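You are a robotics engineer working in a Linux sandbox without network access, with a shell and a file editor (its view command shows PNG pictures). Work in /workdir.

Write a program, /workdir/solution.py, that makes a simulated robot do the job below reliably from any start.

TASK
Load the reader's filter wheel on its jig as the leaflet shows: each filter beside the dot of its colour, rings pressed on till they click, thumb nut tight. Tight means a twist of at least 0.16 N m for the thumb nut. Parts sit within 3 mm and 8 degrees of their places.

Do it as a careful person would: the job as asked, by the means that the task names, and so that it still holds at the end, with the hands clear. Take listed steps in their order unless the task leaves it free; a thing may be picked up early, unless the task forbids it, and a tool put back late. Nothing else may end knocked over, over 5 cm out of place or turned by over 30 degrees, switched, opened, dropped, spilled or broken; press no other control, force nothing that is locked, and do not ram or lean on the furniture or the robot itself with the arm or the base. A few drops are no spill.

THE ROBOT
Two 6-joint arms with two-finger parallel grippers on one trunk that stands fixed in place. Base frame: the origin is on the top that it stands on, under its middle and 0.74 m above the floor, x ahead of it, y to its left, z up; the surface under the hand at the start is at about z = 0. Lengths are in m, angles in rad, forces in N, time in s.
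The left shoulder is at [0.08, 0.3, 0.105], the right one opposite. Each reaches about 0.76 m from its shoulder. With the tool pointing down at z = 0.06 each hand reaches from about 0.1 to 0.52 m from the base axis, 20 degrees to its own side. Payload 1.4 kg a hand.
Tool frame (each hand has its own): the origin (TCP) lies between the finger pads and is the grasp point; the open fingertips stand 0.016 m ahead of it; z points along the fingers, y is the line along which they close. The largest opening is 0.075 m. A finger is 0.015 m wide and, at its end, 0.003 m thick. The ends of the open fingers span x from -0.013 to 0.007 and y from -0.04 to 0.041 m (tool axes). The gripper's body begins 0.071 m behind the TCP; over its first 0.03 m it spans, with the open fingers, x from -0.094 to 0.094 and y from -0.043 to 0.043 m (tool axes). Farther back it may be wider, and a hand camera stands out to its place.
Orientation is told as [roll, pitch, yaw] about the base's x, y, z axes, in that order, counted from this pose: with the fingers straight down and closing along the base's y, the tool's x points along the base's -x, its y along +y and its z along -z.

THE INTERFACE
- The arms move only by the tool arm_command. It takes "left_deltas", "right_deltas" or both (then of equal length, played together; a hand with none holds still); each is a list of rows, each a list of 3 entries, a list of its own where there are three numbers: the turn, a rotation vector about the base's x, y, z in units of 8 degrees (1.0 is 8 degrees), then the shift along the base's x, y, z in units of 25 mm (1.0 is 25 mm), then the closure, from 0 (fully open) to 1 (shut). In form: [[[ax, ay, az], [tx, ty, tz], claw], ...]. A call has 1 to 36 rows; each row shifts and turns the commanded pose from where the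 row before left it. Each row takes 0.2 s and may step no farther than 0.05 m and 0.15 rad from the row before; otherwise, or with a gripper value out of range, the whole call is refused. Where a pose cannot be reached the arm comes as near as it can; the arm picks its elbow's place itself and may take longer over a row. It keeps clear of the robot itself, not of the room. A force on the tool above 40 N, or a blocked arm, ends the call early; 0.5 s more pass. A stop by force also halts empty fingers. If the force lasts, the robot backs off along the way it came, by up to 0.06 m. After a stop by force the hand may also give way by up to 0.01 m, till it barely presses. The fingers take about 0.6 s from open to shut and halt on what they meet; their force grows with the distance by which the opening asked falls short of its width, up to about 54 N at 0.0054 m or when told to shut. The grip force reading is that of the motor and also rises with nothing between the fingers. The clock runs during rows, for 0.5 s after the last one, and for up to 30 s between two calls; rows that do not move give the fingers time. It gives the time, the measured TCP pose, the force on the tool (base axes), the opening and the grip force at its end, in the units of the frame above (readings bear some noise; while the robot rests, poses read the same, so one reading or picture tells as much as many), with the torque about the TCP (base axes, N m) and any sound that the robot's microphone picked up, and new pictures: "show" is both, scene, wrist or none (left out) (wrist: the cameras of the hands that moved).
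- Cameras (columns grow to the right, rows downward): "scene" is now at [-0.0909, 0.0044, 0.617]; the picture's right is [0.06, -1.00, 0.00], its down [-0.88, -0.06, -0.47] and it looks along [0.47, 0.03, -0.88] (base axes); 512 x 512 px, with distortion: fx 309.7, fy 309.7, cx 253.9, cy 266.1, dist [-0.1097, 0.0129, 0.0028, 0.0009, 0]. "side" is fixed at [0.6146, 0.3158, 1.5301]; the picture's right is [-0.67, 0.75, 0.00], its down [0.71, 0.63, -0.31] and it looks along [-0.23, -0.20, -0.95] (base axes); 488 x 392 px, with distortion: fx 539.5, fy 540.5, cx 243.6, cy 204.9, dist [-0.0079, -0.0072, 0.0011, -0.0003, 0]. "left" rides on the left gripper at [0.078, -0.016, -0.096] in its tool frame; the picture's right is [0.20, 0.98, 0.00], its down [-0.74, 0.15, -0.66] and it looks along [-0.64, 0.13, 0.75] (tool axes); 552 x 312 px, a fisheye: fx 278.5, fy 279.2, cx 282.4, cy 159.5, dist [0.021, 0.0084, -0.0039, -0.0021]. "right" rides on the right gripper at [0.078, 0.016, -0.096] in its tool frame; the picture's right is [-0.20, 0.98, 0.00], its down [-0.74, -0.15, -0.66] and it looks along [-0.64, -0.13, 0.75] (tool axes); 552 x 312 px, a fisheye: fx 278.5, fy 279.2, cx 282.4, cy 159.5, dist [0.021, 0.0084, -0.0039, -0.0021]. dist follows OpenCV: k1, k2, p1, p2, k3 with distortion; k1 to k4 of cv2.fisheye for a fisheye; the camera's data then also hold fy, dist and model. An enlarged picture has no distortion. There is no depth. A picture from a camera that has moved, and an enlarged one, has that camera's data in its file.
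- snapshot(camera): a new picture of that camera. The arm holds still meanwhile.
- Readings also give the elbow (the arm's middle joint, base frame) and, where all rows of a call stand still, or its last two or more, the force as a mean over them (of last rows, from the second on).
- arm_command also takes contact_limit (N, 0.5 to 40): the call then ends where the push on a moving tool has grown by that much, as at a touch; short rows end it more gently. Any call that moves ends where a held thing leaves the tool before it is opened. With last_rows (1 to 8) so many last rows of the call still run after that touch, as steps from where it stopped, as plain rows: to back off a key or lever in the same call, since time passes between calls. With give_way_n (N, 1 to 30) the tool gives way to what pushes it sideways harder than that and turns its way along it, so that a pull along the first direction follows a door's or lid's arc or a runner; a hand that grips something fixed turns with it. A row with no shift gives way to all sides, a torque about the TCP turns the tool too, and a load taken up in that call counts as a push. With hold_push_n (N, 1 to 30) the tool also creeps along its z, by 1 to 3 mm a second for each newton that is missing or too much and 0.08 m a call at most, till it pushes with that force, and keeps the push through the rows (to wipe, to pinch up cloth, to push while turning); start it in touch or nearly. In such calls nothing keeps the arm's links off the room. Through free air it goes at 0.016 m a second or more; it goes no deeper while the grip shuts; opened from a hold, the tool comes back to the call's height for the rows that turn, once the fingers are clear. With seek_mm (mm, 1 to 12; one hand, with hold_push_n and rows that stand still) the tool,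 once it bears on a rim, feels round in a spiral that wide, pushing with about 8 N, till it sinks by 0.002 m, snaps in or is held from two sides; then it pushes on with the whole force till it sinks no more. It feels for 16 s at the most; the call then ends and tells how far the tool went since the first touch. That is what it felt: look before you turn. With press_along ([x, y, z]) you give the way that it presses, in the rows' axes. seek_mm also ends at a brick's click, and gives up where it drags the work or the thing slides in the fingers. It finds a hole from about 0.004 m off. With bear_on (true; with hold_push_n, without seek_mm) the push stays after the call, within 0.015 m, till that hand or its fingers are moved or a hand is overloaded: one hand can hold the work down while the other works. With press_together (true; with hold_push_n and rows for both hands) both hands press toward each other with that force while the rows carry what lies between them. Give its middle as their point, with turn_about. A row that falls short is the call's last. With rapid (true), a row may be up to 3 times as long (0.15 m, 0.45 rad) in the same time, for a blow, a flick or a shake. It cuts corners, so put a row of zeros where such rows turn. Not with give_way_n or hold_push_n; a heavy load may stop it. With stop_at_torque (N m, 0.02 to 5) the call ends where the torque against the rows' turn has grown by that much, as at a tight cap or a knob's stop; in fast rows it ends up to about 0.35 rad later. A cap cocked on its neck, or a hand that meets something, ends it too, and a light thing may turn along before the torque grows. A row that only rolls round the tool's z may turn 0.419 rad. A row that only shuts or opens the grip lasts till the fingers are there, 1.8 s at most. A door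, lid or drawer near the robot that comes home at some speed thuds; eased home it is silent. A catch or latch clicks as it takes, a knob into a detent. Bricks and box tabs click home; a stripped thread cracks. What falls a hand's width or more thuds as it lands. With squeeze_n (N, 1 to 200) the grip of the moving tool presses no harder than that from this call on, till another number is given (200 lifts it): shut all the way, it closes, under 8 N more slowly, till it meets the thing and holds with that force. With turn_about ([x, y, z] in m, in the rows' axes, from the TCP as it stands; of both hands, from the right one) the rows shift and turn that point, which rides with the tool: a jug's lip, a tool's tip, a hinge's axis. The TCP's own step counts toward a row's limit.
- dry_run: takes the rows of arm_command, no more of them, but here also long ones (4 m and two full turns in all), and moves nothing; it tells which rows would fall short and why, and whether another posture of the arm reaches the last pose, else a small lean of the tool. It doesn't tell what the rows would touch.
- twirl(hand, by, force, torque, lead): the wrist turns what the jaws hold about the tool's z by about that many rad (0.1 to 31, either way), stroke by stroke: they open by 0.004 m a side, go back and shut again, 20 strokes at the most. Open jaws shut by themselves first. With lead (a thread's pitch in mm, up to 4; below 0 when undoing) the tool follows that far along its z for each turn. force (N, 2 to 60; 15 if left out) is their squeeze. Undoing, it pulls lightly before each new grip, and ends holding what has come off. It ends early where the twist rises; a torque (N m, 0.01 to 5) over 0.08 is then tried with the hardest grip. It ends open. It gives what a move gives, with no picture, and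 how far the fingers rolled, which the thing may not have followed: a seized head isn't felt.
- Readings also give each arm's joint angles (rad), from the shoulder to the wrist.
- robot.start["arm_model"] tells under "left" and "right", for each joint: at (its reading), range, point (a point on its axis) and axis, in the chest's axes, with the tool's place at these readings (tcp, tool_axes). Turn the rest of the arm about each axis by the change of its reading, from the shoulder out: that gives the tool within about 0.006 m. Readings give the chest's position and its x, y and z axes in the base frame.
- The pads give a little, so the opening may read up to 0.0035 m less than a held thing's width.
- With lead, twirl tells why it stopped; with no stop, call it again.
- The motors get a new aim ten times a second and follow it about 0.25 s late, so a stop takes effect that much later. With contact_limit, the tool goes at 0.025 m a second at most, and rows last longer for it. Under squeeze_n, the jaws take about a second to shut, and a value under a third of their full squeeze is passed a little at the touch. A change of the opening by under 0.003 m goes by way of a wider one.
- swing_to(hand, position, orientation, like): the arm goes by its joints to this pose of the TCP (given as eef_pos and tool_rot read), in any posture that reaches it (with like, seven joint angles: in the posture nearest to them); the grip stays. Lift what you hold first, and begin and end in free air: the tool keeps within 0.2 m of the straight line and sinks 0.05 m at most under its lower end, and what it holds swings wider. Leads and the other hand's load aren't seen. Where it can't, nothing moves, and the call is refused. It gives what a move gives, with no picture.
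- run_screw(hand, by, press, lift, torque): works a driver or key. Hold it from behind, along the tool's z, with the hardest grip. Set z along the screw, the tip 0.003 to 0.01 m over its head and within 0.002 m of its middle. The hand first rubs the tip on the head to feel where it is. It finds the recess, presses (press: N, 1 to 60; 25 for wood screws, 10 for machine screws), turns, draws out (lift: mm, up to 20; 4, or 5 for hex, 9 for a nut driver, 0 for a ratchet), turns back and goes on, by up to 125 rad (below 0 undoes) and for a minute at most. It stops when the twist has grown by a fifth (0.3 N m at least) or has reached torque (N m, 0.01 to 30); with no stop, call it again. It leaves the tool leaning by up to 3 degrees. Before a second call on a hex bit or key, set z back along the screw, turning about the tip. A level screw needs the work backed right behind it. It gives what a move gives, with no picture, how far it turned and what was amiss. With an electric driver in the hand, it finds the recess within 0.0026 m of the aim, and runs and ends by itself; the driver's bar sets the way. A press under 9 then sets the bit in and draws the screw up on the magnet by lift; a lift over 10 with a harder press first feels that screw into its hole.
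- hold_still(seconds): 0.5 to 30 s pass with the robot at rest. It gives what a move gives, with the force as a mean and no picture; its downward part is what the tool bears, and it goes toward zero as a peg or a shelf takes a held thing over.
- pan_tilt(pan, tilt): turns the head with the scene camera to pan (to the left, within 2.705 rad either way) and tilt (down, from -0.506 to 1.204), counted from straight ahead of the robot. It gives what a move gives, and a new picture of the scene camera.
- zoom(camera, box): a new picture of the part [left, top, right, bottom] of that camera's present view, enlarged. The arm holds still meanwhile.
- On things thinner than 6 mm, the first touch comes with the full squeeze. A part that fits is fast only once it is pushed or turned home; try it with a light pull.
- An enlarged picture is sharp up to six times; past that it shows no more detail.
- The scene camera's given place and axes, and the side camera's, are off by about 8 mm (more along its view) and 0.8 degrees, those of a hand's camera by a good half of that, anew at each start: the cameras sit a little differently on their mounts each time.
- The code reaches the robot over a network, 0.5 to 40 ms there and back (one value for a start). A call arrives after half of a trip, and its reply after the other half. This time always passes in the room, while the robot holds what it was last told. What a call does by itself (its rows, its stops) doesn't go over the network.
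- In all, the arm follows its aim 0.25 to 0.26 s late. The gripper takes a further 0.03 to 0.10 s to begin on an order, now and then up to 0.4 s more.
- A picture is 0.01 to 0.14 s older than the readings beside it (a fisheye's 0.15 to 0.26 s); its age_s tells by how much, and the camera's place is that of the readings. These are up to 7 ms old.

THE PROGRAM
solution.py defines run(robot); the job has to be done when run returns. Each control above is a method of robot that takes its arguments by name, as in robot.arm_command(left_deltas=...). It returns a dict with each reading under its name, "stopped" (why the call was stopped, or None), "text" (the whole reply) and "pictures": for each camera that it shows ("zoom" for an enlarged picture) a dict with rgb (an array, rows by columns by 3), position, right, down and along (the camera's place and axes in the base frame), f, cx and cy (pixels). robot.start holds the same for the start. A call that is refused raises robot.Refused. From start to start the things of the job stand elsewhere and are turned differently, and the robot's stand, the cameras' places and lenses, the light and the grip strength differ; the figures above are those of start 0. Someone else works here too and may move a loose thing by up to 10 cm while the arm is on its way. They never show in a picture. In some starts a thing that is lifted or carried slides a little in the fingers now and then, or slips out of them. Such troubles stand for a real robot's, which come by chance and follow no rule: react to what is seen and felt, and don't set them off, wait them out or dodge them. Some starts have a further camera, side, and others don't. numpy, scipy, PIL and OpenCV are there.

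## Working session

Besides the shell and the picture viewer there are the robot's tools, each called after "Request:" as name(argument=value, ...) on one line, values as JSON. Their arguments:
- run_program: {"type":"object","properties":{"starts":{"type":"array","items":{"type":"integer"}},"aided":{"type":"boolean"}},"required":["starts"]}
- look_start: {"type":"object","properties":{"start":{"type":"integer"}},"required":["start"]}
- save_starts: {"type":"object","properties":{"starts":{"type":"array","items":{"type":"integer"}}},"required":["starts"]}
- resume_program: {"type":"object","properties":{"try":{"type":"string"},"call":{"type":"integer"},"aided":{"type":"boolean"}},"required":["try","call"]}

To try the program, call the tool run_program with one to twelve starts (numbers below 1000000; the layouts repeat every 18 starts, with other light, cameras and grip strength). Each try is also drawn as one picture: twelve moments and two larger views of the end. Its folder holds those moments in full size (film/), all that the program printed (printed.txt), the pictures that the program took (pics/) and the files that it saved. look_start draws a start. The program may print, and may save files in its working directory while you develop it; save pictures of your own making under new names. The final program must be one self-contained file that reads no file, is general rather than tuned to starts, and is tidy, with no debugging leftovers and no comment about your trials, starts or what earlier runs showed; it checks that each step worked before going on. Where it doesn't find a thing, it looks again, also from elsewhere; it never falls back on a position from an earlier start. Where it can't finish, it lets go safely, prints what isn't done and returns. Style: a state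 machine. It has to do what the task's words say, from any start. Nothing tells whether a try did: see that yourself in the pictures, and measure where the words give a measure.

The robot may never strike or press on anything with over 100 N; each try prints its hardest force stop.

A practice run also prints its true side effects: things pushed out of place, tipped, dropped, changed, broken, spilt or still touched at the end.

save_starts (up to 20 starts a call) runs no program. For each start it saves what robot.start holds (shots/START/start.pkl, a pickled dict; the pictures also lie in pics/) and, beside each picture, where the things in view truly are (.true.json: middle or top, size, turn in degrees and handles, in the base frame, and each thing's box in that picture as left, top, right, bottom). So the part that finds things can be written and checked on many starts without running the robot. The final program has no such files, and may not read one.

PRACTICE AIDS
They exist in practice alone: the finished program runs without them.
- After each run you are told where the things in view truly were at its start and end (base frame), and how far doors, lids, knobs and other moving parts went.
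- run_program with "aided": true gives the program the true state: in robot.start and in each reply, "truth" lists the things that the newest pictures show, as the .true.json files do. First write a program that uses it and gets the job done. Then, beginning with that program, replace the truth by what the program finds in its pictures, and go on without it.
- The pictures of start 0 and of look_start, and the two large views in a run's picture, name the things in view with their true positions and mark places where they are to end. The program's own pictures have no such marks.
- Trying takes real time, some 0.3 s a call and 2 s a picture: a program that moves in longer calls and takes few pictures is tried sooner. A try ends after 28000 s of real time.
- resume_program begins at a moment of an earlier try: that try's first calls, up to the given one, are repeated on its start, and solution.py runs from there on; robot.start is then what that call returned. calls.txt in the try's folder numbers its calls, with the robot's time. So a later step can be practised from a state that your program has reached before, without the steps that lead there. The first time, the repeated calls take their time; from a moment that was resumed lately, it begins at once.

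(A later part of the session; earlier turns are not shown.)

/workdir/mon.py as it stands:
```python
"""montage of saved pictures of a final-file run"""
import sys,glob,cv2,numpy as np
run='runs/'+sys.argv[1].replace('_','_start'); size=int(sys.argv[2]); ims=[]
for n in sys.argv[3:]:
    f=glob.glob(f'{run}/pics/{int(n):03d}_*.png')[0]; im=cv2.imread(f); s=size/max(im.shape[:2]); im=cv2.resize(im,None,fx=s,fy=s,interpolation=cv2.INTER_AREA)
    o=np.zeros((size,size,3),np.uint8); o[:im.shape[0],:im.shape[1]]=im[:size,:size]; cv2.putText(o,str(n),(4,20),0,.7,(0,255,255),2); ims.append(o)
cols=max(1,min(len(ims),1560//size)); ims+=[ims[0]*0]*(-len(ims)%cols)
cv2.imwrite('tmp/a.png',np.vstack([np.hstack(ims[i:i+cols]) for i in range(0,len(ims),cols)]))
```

View /workdir/tmp/green73.png

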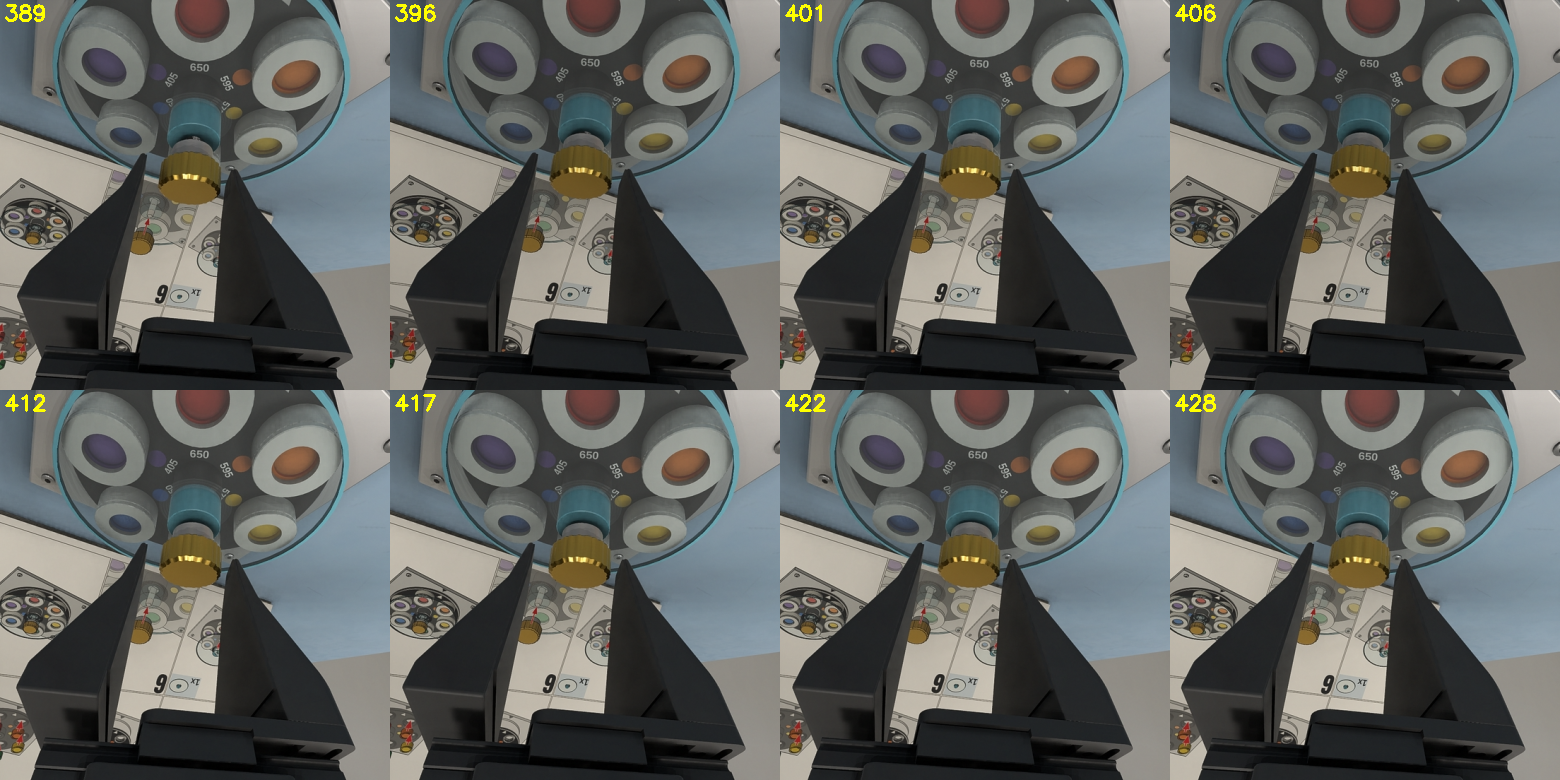

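```bash
cd /workdir && ls runs/056_start73/pics | grep png | tr '\n' ' ' | tail -c 900; echo; ls runs/056_start73/film; for s in 63 64; do echo "== $s"; ls runs/056_start$s/pics | grep png | sed 's/.png//' | tr '\n' ' ' | head -c 1700; echo; done; sed -n 80,104p runs/056_start63/calls.txt | cut -c1-160; echo; sed -n 18,38p runs/056_start64/calls.txt | cut -c1-160; echo; sed -n 92,122p runs/056_start64/calls.txt | cut -c1-160; echo;  sed -n 198,218p runs/056_start64/calls.txt | cut -c1-160
```

```text
ng 215_zoom.png 219_zoom.png 223_zoom.png 225_zoom.png 227_zoom.png 232_zoom.png 234_zoom.png 236_zoom.png 239_zoom.png 242_zoom.png 245_zoom.png 247_zoom.png 251_zoom.png 253_zoom.png 255_zoom.png 257_zoom.png 261_zoom.png 265_zoom.png 267_zoom.png 269_zoom.png 273_zoom.png 276_zoom.png 278_zoom.png 281_zoom.png 285_zoom.png 287_zoom.png 289_zoom.png 294_zoom.png 296_zoom.png 298_zoom.png 301_zoom.png 304_zoom.png 308_zoom.png 310_zoom.png 316_zoom.png 319_zoom.png 330_zoom.png 332_zoom.png 337_zoom.png 339_zoom.png 341_zoom.png 344_zoom.png 347_zoom.png 349_zoom.png 351_zoom.png 356_zoom.png 358_zoom.png 360_zoom.png 362_zoom.png 366_zoom.png 369_zoom.png 371_zoom.png 373_zoom.png 378_zoom.png 380_zoom.png 382_zoom.png 389_zoom.png 396_zoom.png 401_zoom.png 406_zoom.png 412_zoom.png 417_zoom.png 422_zoom.png 428_zoom.png 433_zoom.png 438_zoom.png 444_zoom.png 450_zoom.png 455_zoom.png 
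00_0s.png
01_21s.png
02_45s.png
03_73s.png
04_128s.png
05_193s.png
06_292s.png
07_417s.png
08_592s.png
09_693s.png
10_815s.png
11_914s.png
== 63
000_left 000_right 000_scene 000_side 001_scene 002_scene 003_scene 004_zoom 007_zoom 010_scene 011_scene 012_scene 013_zoom 014_zoom 015_zoom 016_zoom 017_scene 018_zoom 019_zoom 020_zoom 021_zoom 022_scene 023_zoom 024_zoom 025_zoom 026_scene 027_zoom 028_zoom 032_zoom 035_zoom 037_zoom 042_zoom 045_zoom 047_zoom 050_zoom 052_zoom 055_zoom 057_zoom 060_zoom 065_zoom 068_zoom 072_zoom 076_zoom 079_zoom 081_zoom 086_zoom 088_zoom 091_zoom 093_zoom 095_zoom 099_zoom 106_zoom 108_zoom 115_zoom 116_scene 117_zoom 118_zoom 119_zoom 120_scene 121_zoom 122_zoom 126_zoom 128_zoom 132_zoom 135_zoom 137_zoom 140_zoom 143_zoom 149_zoom 152_zoom 156_zoom 158_zoom 160_zoom 163_zoom 166_zoom 168_zoom 171_zoom 175_zoom 177_zoom 179_zoom 182_zoom 185_zoom 190_zoom 192_zoom 196_zoom 198_zoom 200_zoom 203_zoom 206_zoom 208_zoom 211_zoom 215_zoom 217_zoom 227_zoom 229_zoom 233_zoom 236_zoom 238_zoom 240_zoom 243_zoom 249_zoom 251_zoom 255_zoom 258_zoom 260_zoom 263_zoom 266_zoom 268_zoom 271_zoom 275_zoom 277_zoom 279_zoom 282_zoom 286_zoom 289_zoom 291_zoom 295_zoom 297_zoom 299_zoom 302_zoom 305_zoom 308_zoom 310_zoom 314_zoom 316_zoom 318_zoom 321_zoom 324_zoom 327_zoom 329_zoom 333_zoom 335_zoom 337_zoom 340_zoom 343_zoom 345_zoom 348_zoom 352_zoom 354_zoom 356_zoom 359_zoom 362_zoom 368_zoom 370_zoom 374_zoom 376_zoom 378_zoom 382_zoom 385_zoom 387_zoom 389_zoom 394_zoom 396_zoom 398_zoom 405_zoom 412_zoom 417_zoom 422_zoom 428_zoom 433_zoom 439_zoom 445_zoom 451_zoom 457_zoom 462_zoom 468_zoom 473_zoom 
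== 64
000_left 000_right 000_scene 000_side 001_scene 002_scene 003_scene 004_zoom 007_zoom 010_scene 011_scene 012_scene 013_zoom 014_zoom 015_zoom 016_scene 017_zoom 018_scene 019_zoom 020_zoom 021_zoom 022_zoom 023_scene 024_zoom 025_zoom 026_zoom 027_scene 028_zoom 029_zoom 034_zoom 035_scene 036_zoom 037_zoom 038_zoom 039_scene 040_zoom 041_zoom 045_zoom 048_zoom 051_zoom 053_zoom 056_zoom 060_zoom 063_zoom 067_zoom 071_zoom 073_zoom 076_zoom 078_zoom 080_zoom 085_zoom 088_zoom 092_zoom 096_zoom 098_zoom 103_zoom 105_zoom 107_zoom 110_zoom 113_zoom 116_zoom 118_zoom 123_zoom 124_scene 125_zoom 126_zoom 127_zoom 128_scene 129_zoom 130_zoom 134_zoom 135_scene 136_zoom 137_zoom 138_zoom 139_scene 140_zoom 141_zoom 144_zoom 147_zoom 149_zoom 151_zoom 154_zoom 156_zoom 160_zoom 164_zoom 166_zoom 168_zoom 171_zoom 174_zoom 176_zoom 180_zoom 182_zoom 185_zoom 187_zoom 190_zoom 192_zoom 195_zoom 199_zoom 201_zoom 203_zoom 205_zoom 209_zoom 212_zoom 214_zoom 219_zoom 222_zoom 224_zoom 226_zoom 230_zoom 233_zoom 235_zoom 241_zoom 242_scene 243_zoom 244_zoom 245_zoom 246_scene 247_zoom 248_zoom 250_zoom 252_zoom 256_zoom 260_zoom 262_zoom 264_zoom 267_zoom 269_zoom 272_zoom 276_zoom 278_zoom 280_zoom 283_zoom 287_zoom 290_zoom 292_zoom 296_zoom 298_zoom 300_zoom 303_zoom 306_zoom 309_zoom 311_zoom 315_zoom 317_zoom 319_zoom 322_zoom 325_zoom 328_zoom 330_zoom 334_zoom 336_zoom 338_zoom 341_zoom 345_zoom 348_zoom 350_zoom 354_zoom 356_zoom 358_zoom 361_zoom 365_zoom 369_zoom 371_zoom 375_zoom 377_zoom 379_zoom 382_zoom 385_zoom 387_zoom 390_zoom 394_zoom 396_zoom 398_zoom 402_zoom 405_zoom 407_zoom 409_zoom 414_zoom 416_zoom 418_zoom 425_zoom 432_zoom 437_zoom 442_zoom 448_zoom 453_zo
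80 161.5 s zoom
81 163.2 s arm_command
82 164.9 s arm_command
83 165.0 s zoom
84 182.4 s arm_command
85 184.8 s arm_command
86 192.7 s arm_command
87 197.2 s arm_command
88 197.2 s zoom
89 200.5 s arm_command
90 200.5 s zoom
91 201.8 s arm_command
92 203.7 s arm_command
93 211.6 s arm_command
94 214.9 s arm_command
95 215.0 s zoom
96 216.8 s pan_tilt
97 216.8 s zoom
98 217.2 s zoom
99 218.2 s zoom
100 220.0 s pan_tilt
101 220.1 s zoom
102 220.4 s zoom
103 237.1 s arm_command
104 240.3 s arm_command

18 30.4 s zoom
19 30.4 s zoom
20 30.7 s zoom
21 32.8 s pan_tilt
22 32.9 s zoom
23 34.3 s zoom
24 35.1 s zoom
25 37.2 s pan_tilt
26 37.3 s zoom
27 37.8 s zoom
28 44.5 s arm_command
29 50.9 s arm_command
30 50.9 s zoom
31 52.8 s pan_tilt
32 52.8 s zoom
33 53.3 s zoom
34 53.7 s zoom
35 55.7 s pan_tilt
36 55.7 s zoom
37 55.9 s zoom
38 62.5 s arm_command

92 187.1 s arm_command
93 187.1 s zoom
94 189.1 s arm_command
95 190.9 s arm_command
96 190.9 s zoom
97 203.5 s arm_command
98 203.5 s zoom
99 207.3 s arm_command
100 207.3 s zoom
101 208.6 s arm_command
102 210.6 s arm_command
103 216.7 s arm_command
104 216.7 s zoom
105 218.8 s pan_tilt
106 218.8 s zoom
107 219.3 s zoom
108 220.0 s zoom
109 222.0 s pan_tilt
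110 222.0 s zoom
111 222.4 s zoom
112 229.1 s arm_command
113 235.6 s arm_command
114 235.7 s zoom
115 237.6 s pan_tilt
116 237.6 s zoom
117 238.3 s zoom
118 238.6 s zoom
119 240.5 s pan_tilt
120 240.5 s zoom
121 240.8 s zoom
122 247.5 s arm_command

198 404.3 s zoom
199 406.7 s arm_command
200 407.9 s arm_command
201 407.9 s zoom
202 420.2 s arm_command
203 421.1 s arm_command
204 421.2 s zoom
205 424.7 s arm_command
206 424.7 s zoom
207 426.2 s arm_command
208 427.1 s arm_command
209 429.0 s arm_command
210 434.0 s arm_command
211 434.0 s zoom
212 436.0 s pan_tilt
213 436.0 s zoom
214 436.4 s zoom
215 437.1 s zoom
216 438.9 s pan_tilt
217 439.0 s zoom
218 439.3 s zoom
```

```bash
cd /workdir && python3 mon.py 056_73 390 308 310 316 319 330 356 358 360 && cp tmp/a.png tmp/green73b.png; python3 mon.py 056_63 390 93 95 99 106 108 115 117 118 119 121 122 126 && cp tmp/a.png tmp/s63.png; python3 mon.py 056_64 312 34 36 37 45 110 113 116 118 123 125 126 134 136 144 147 226 230 233 235 241 243 244 245 248 250 && cp tmp/a.png tmp/s64.png
```

```text
(no output)
```

View /workdir/tmp/green73b.png

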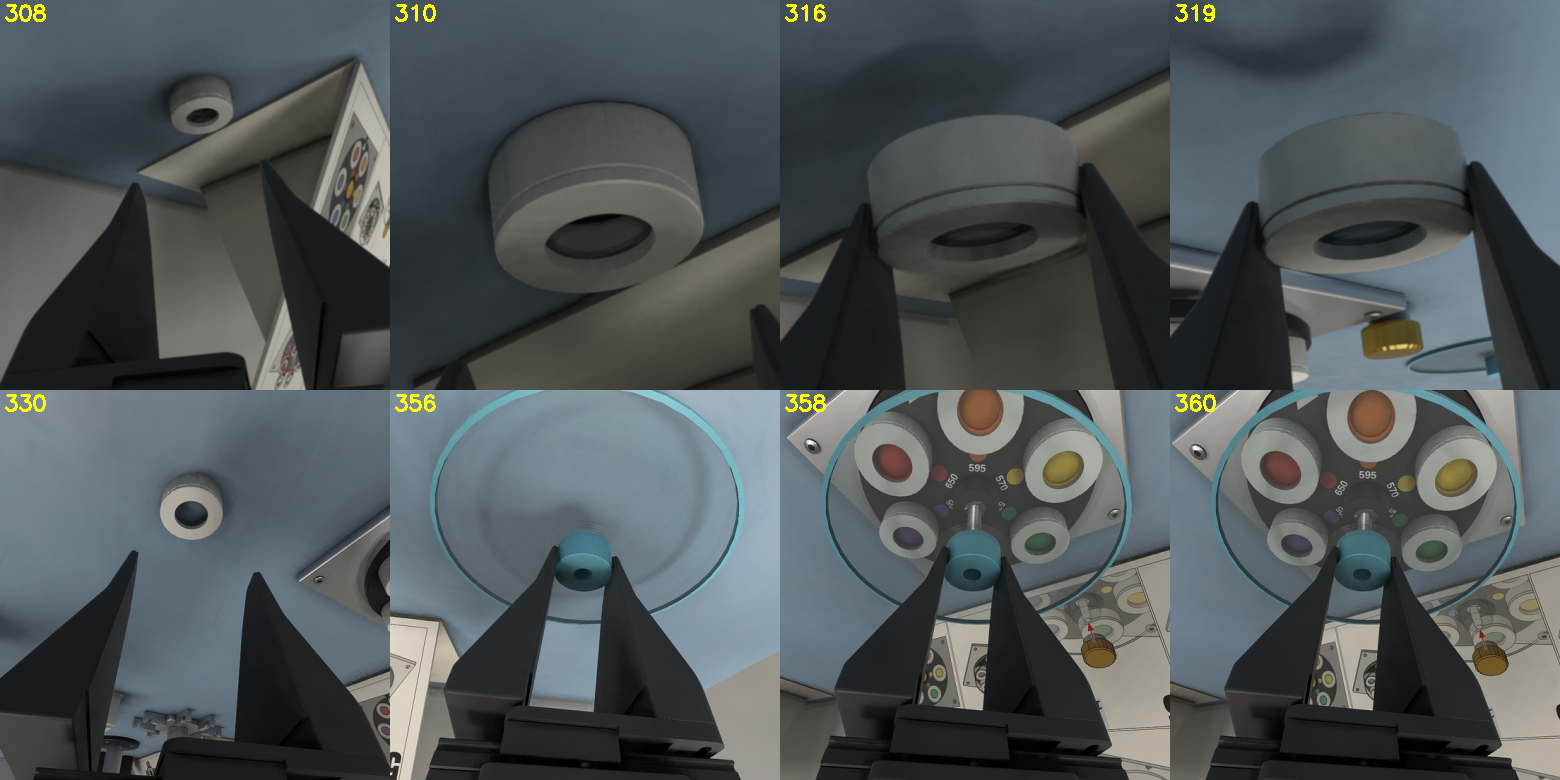

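View /workdir/tmp/s63.png

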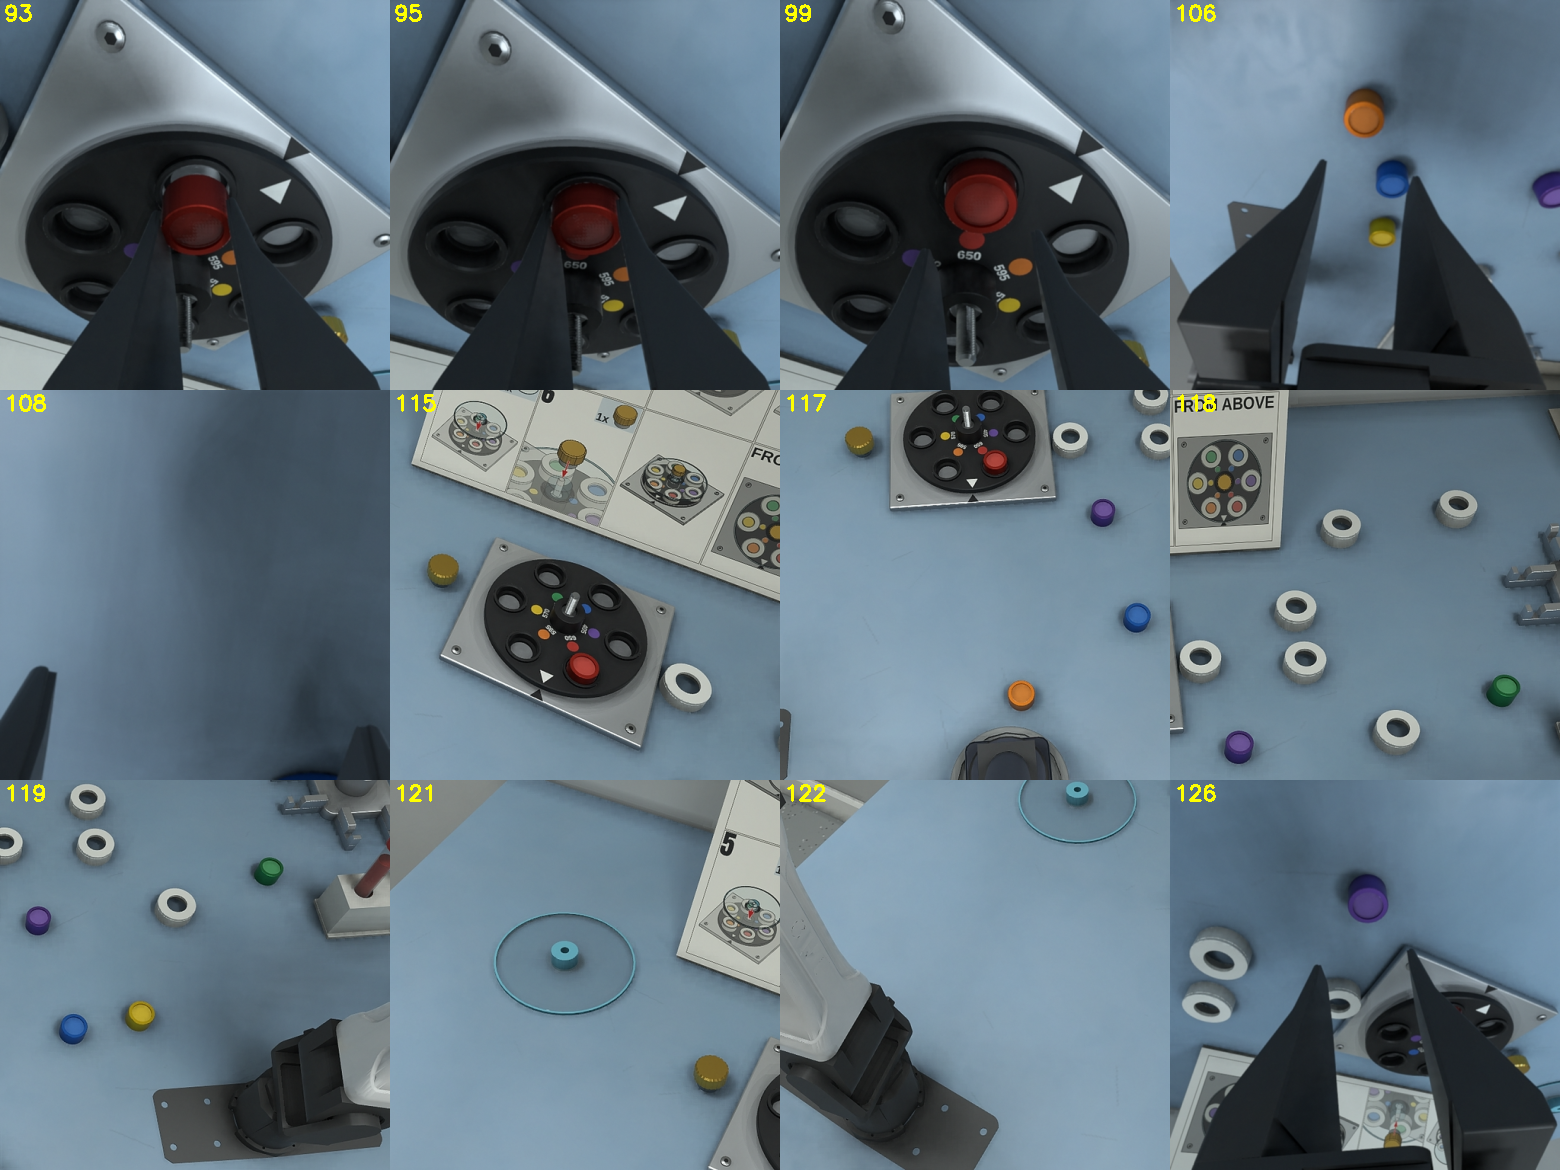

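View /workdir/tmp/s64.png

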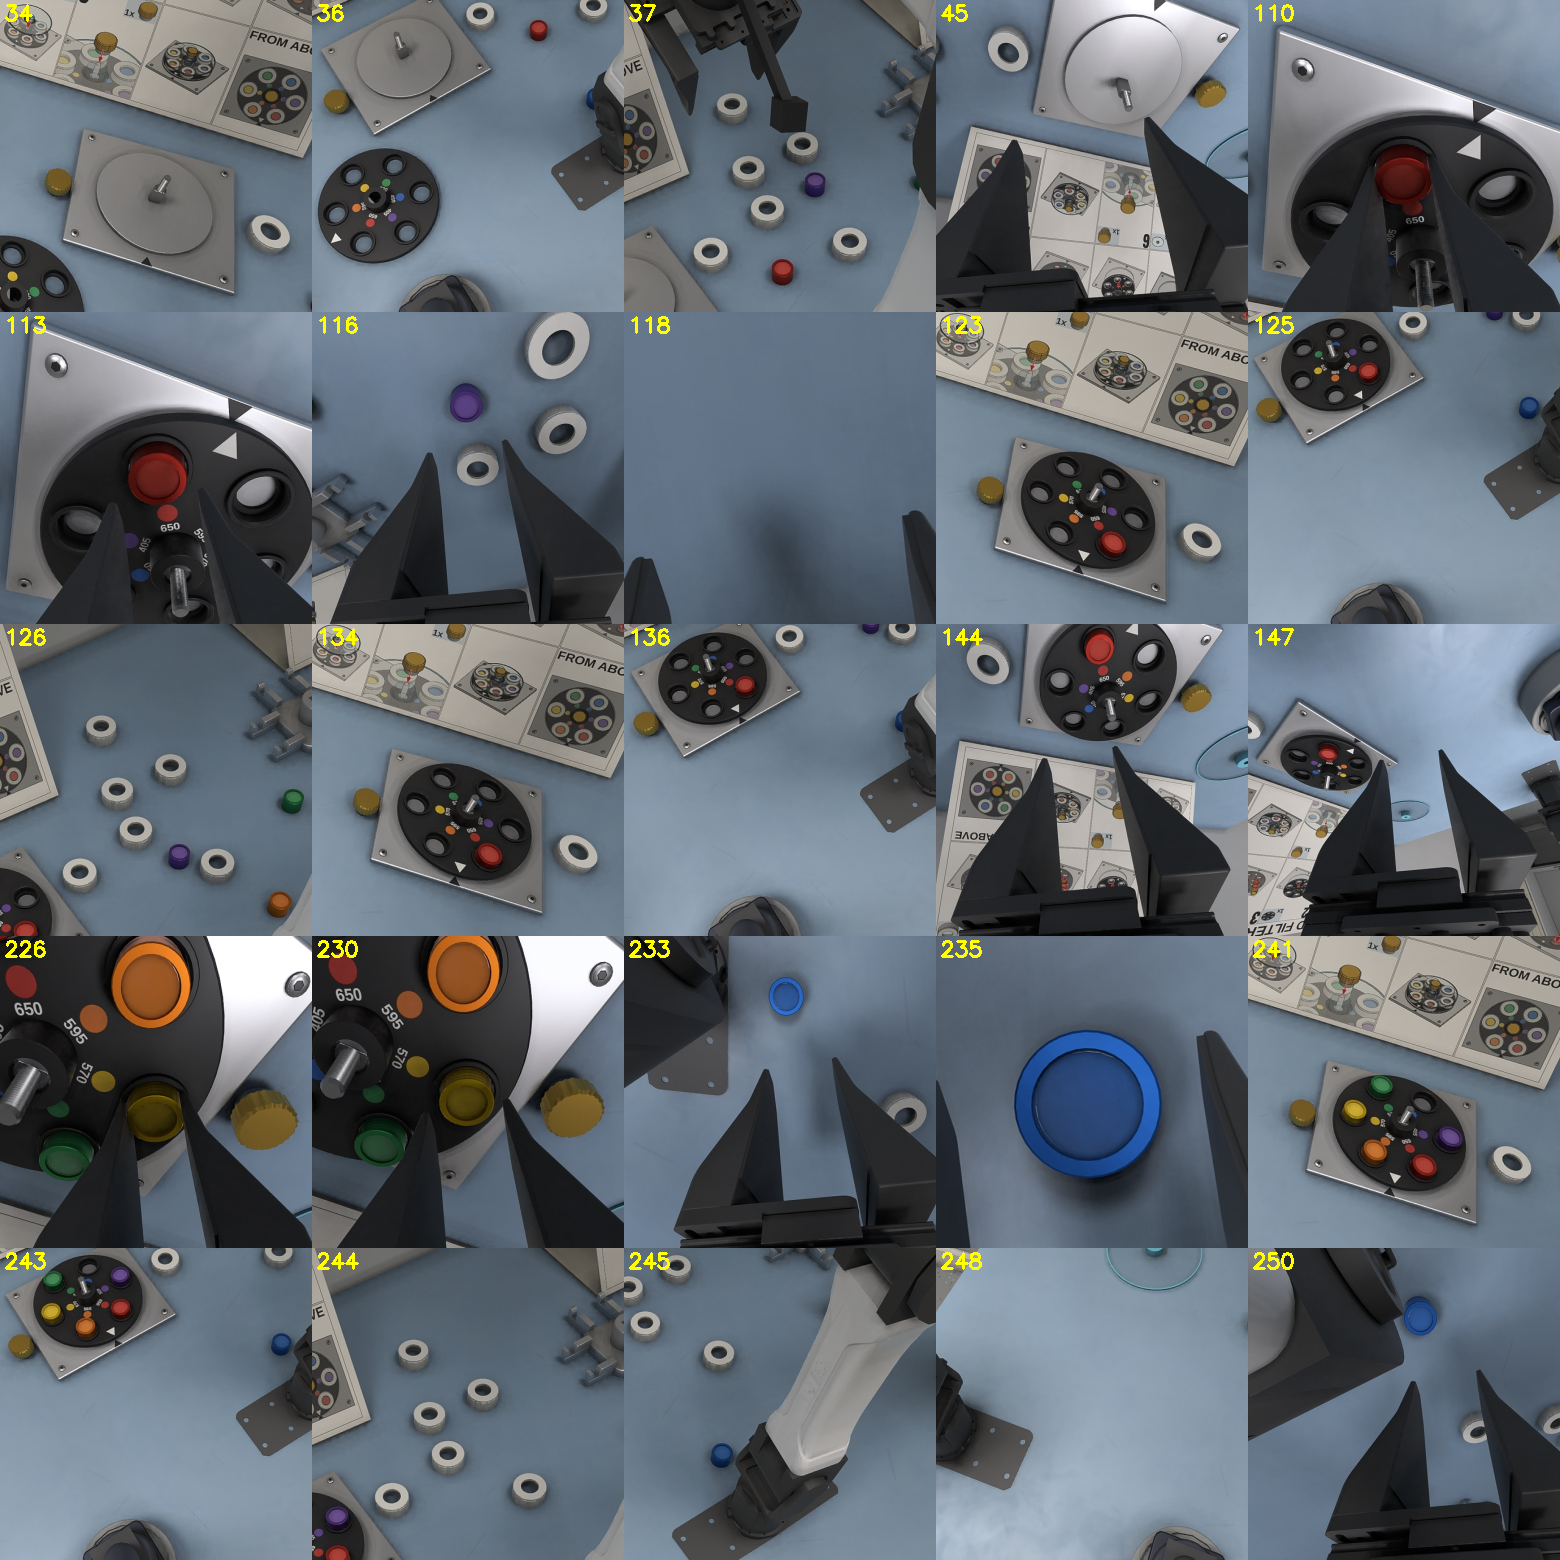

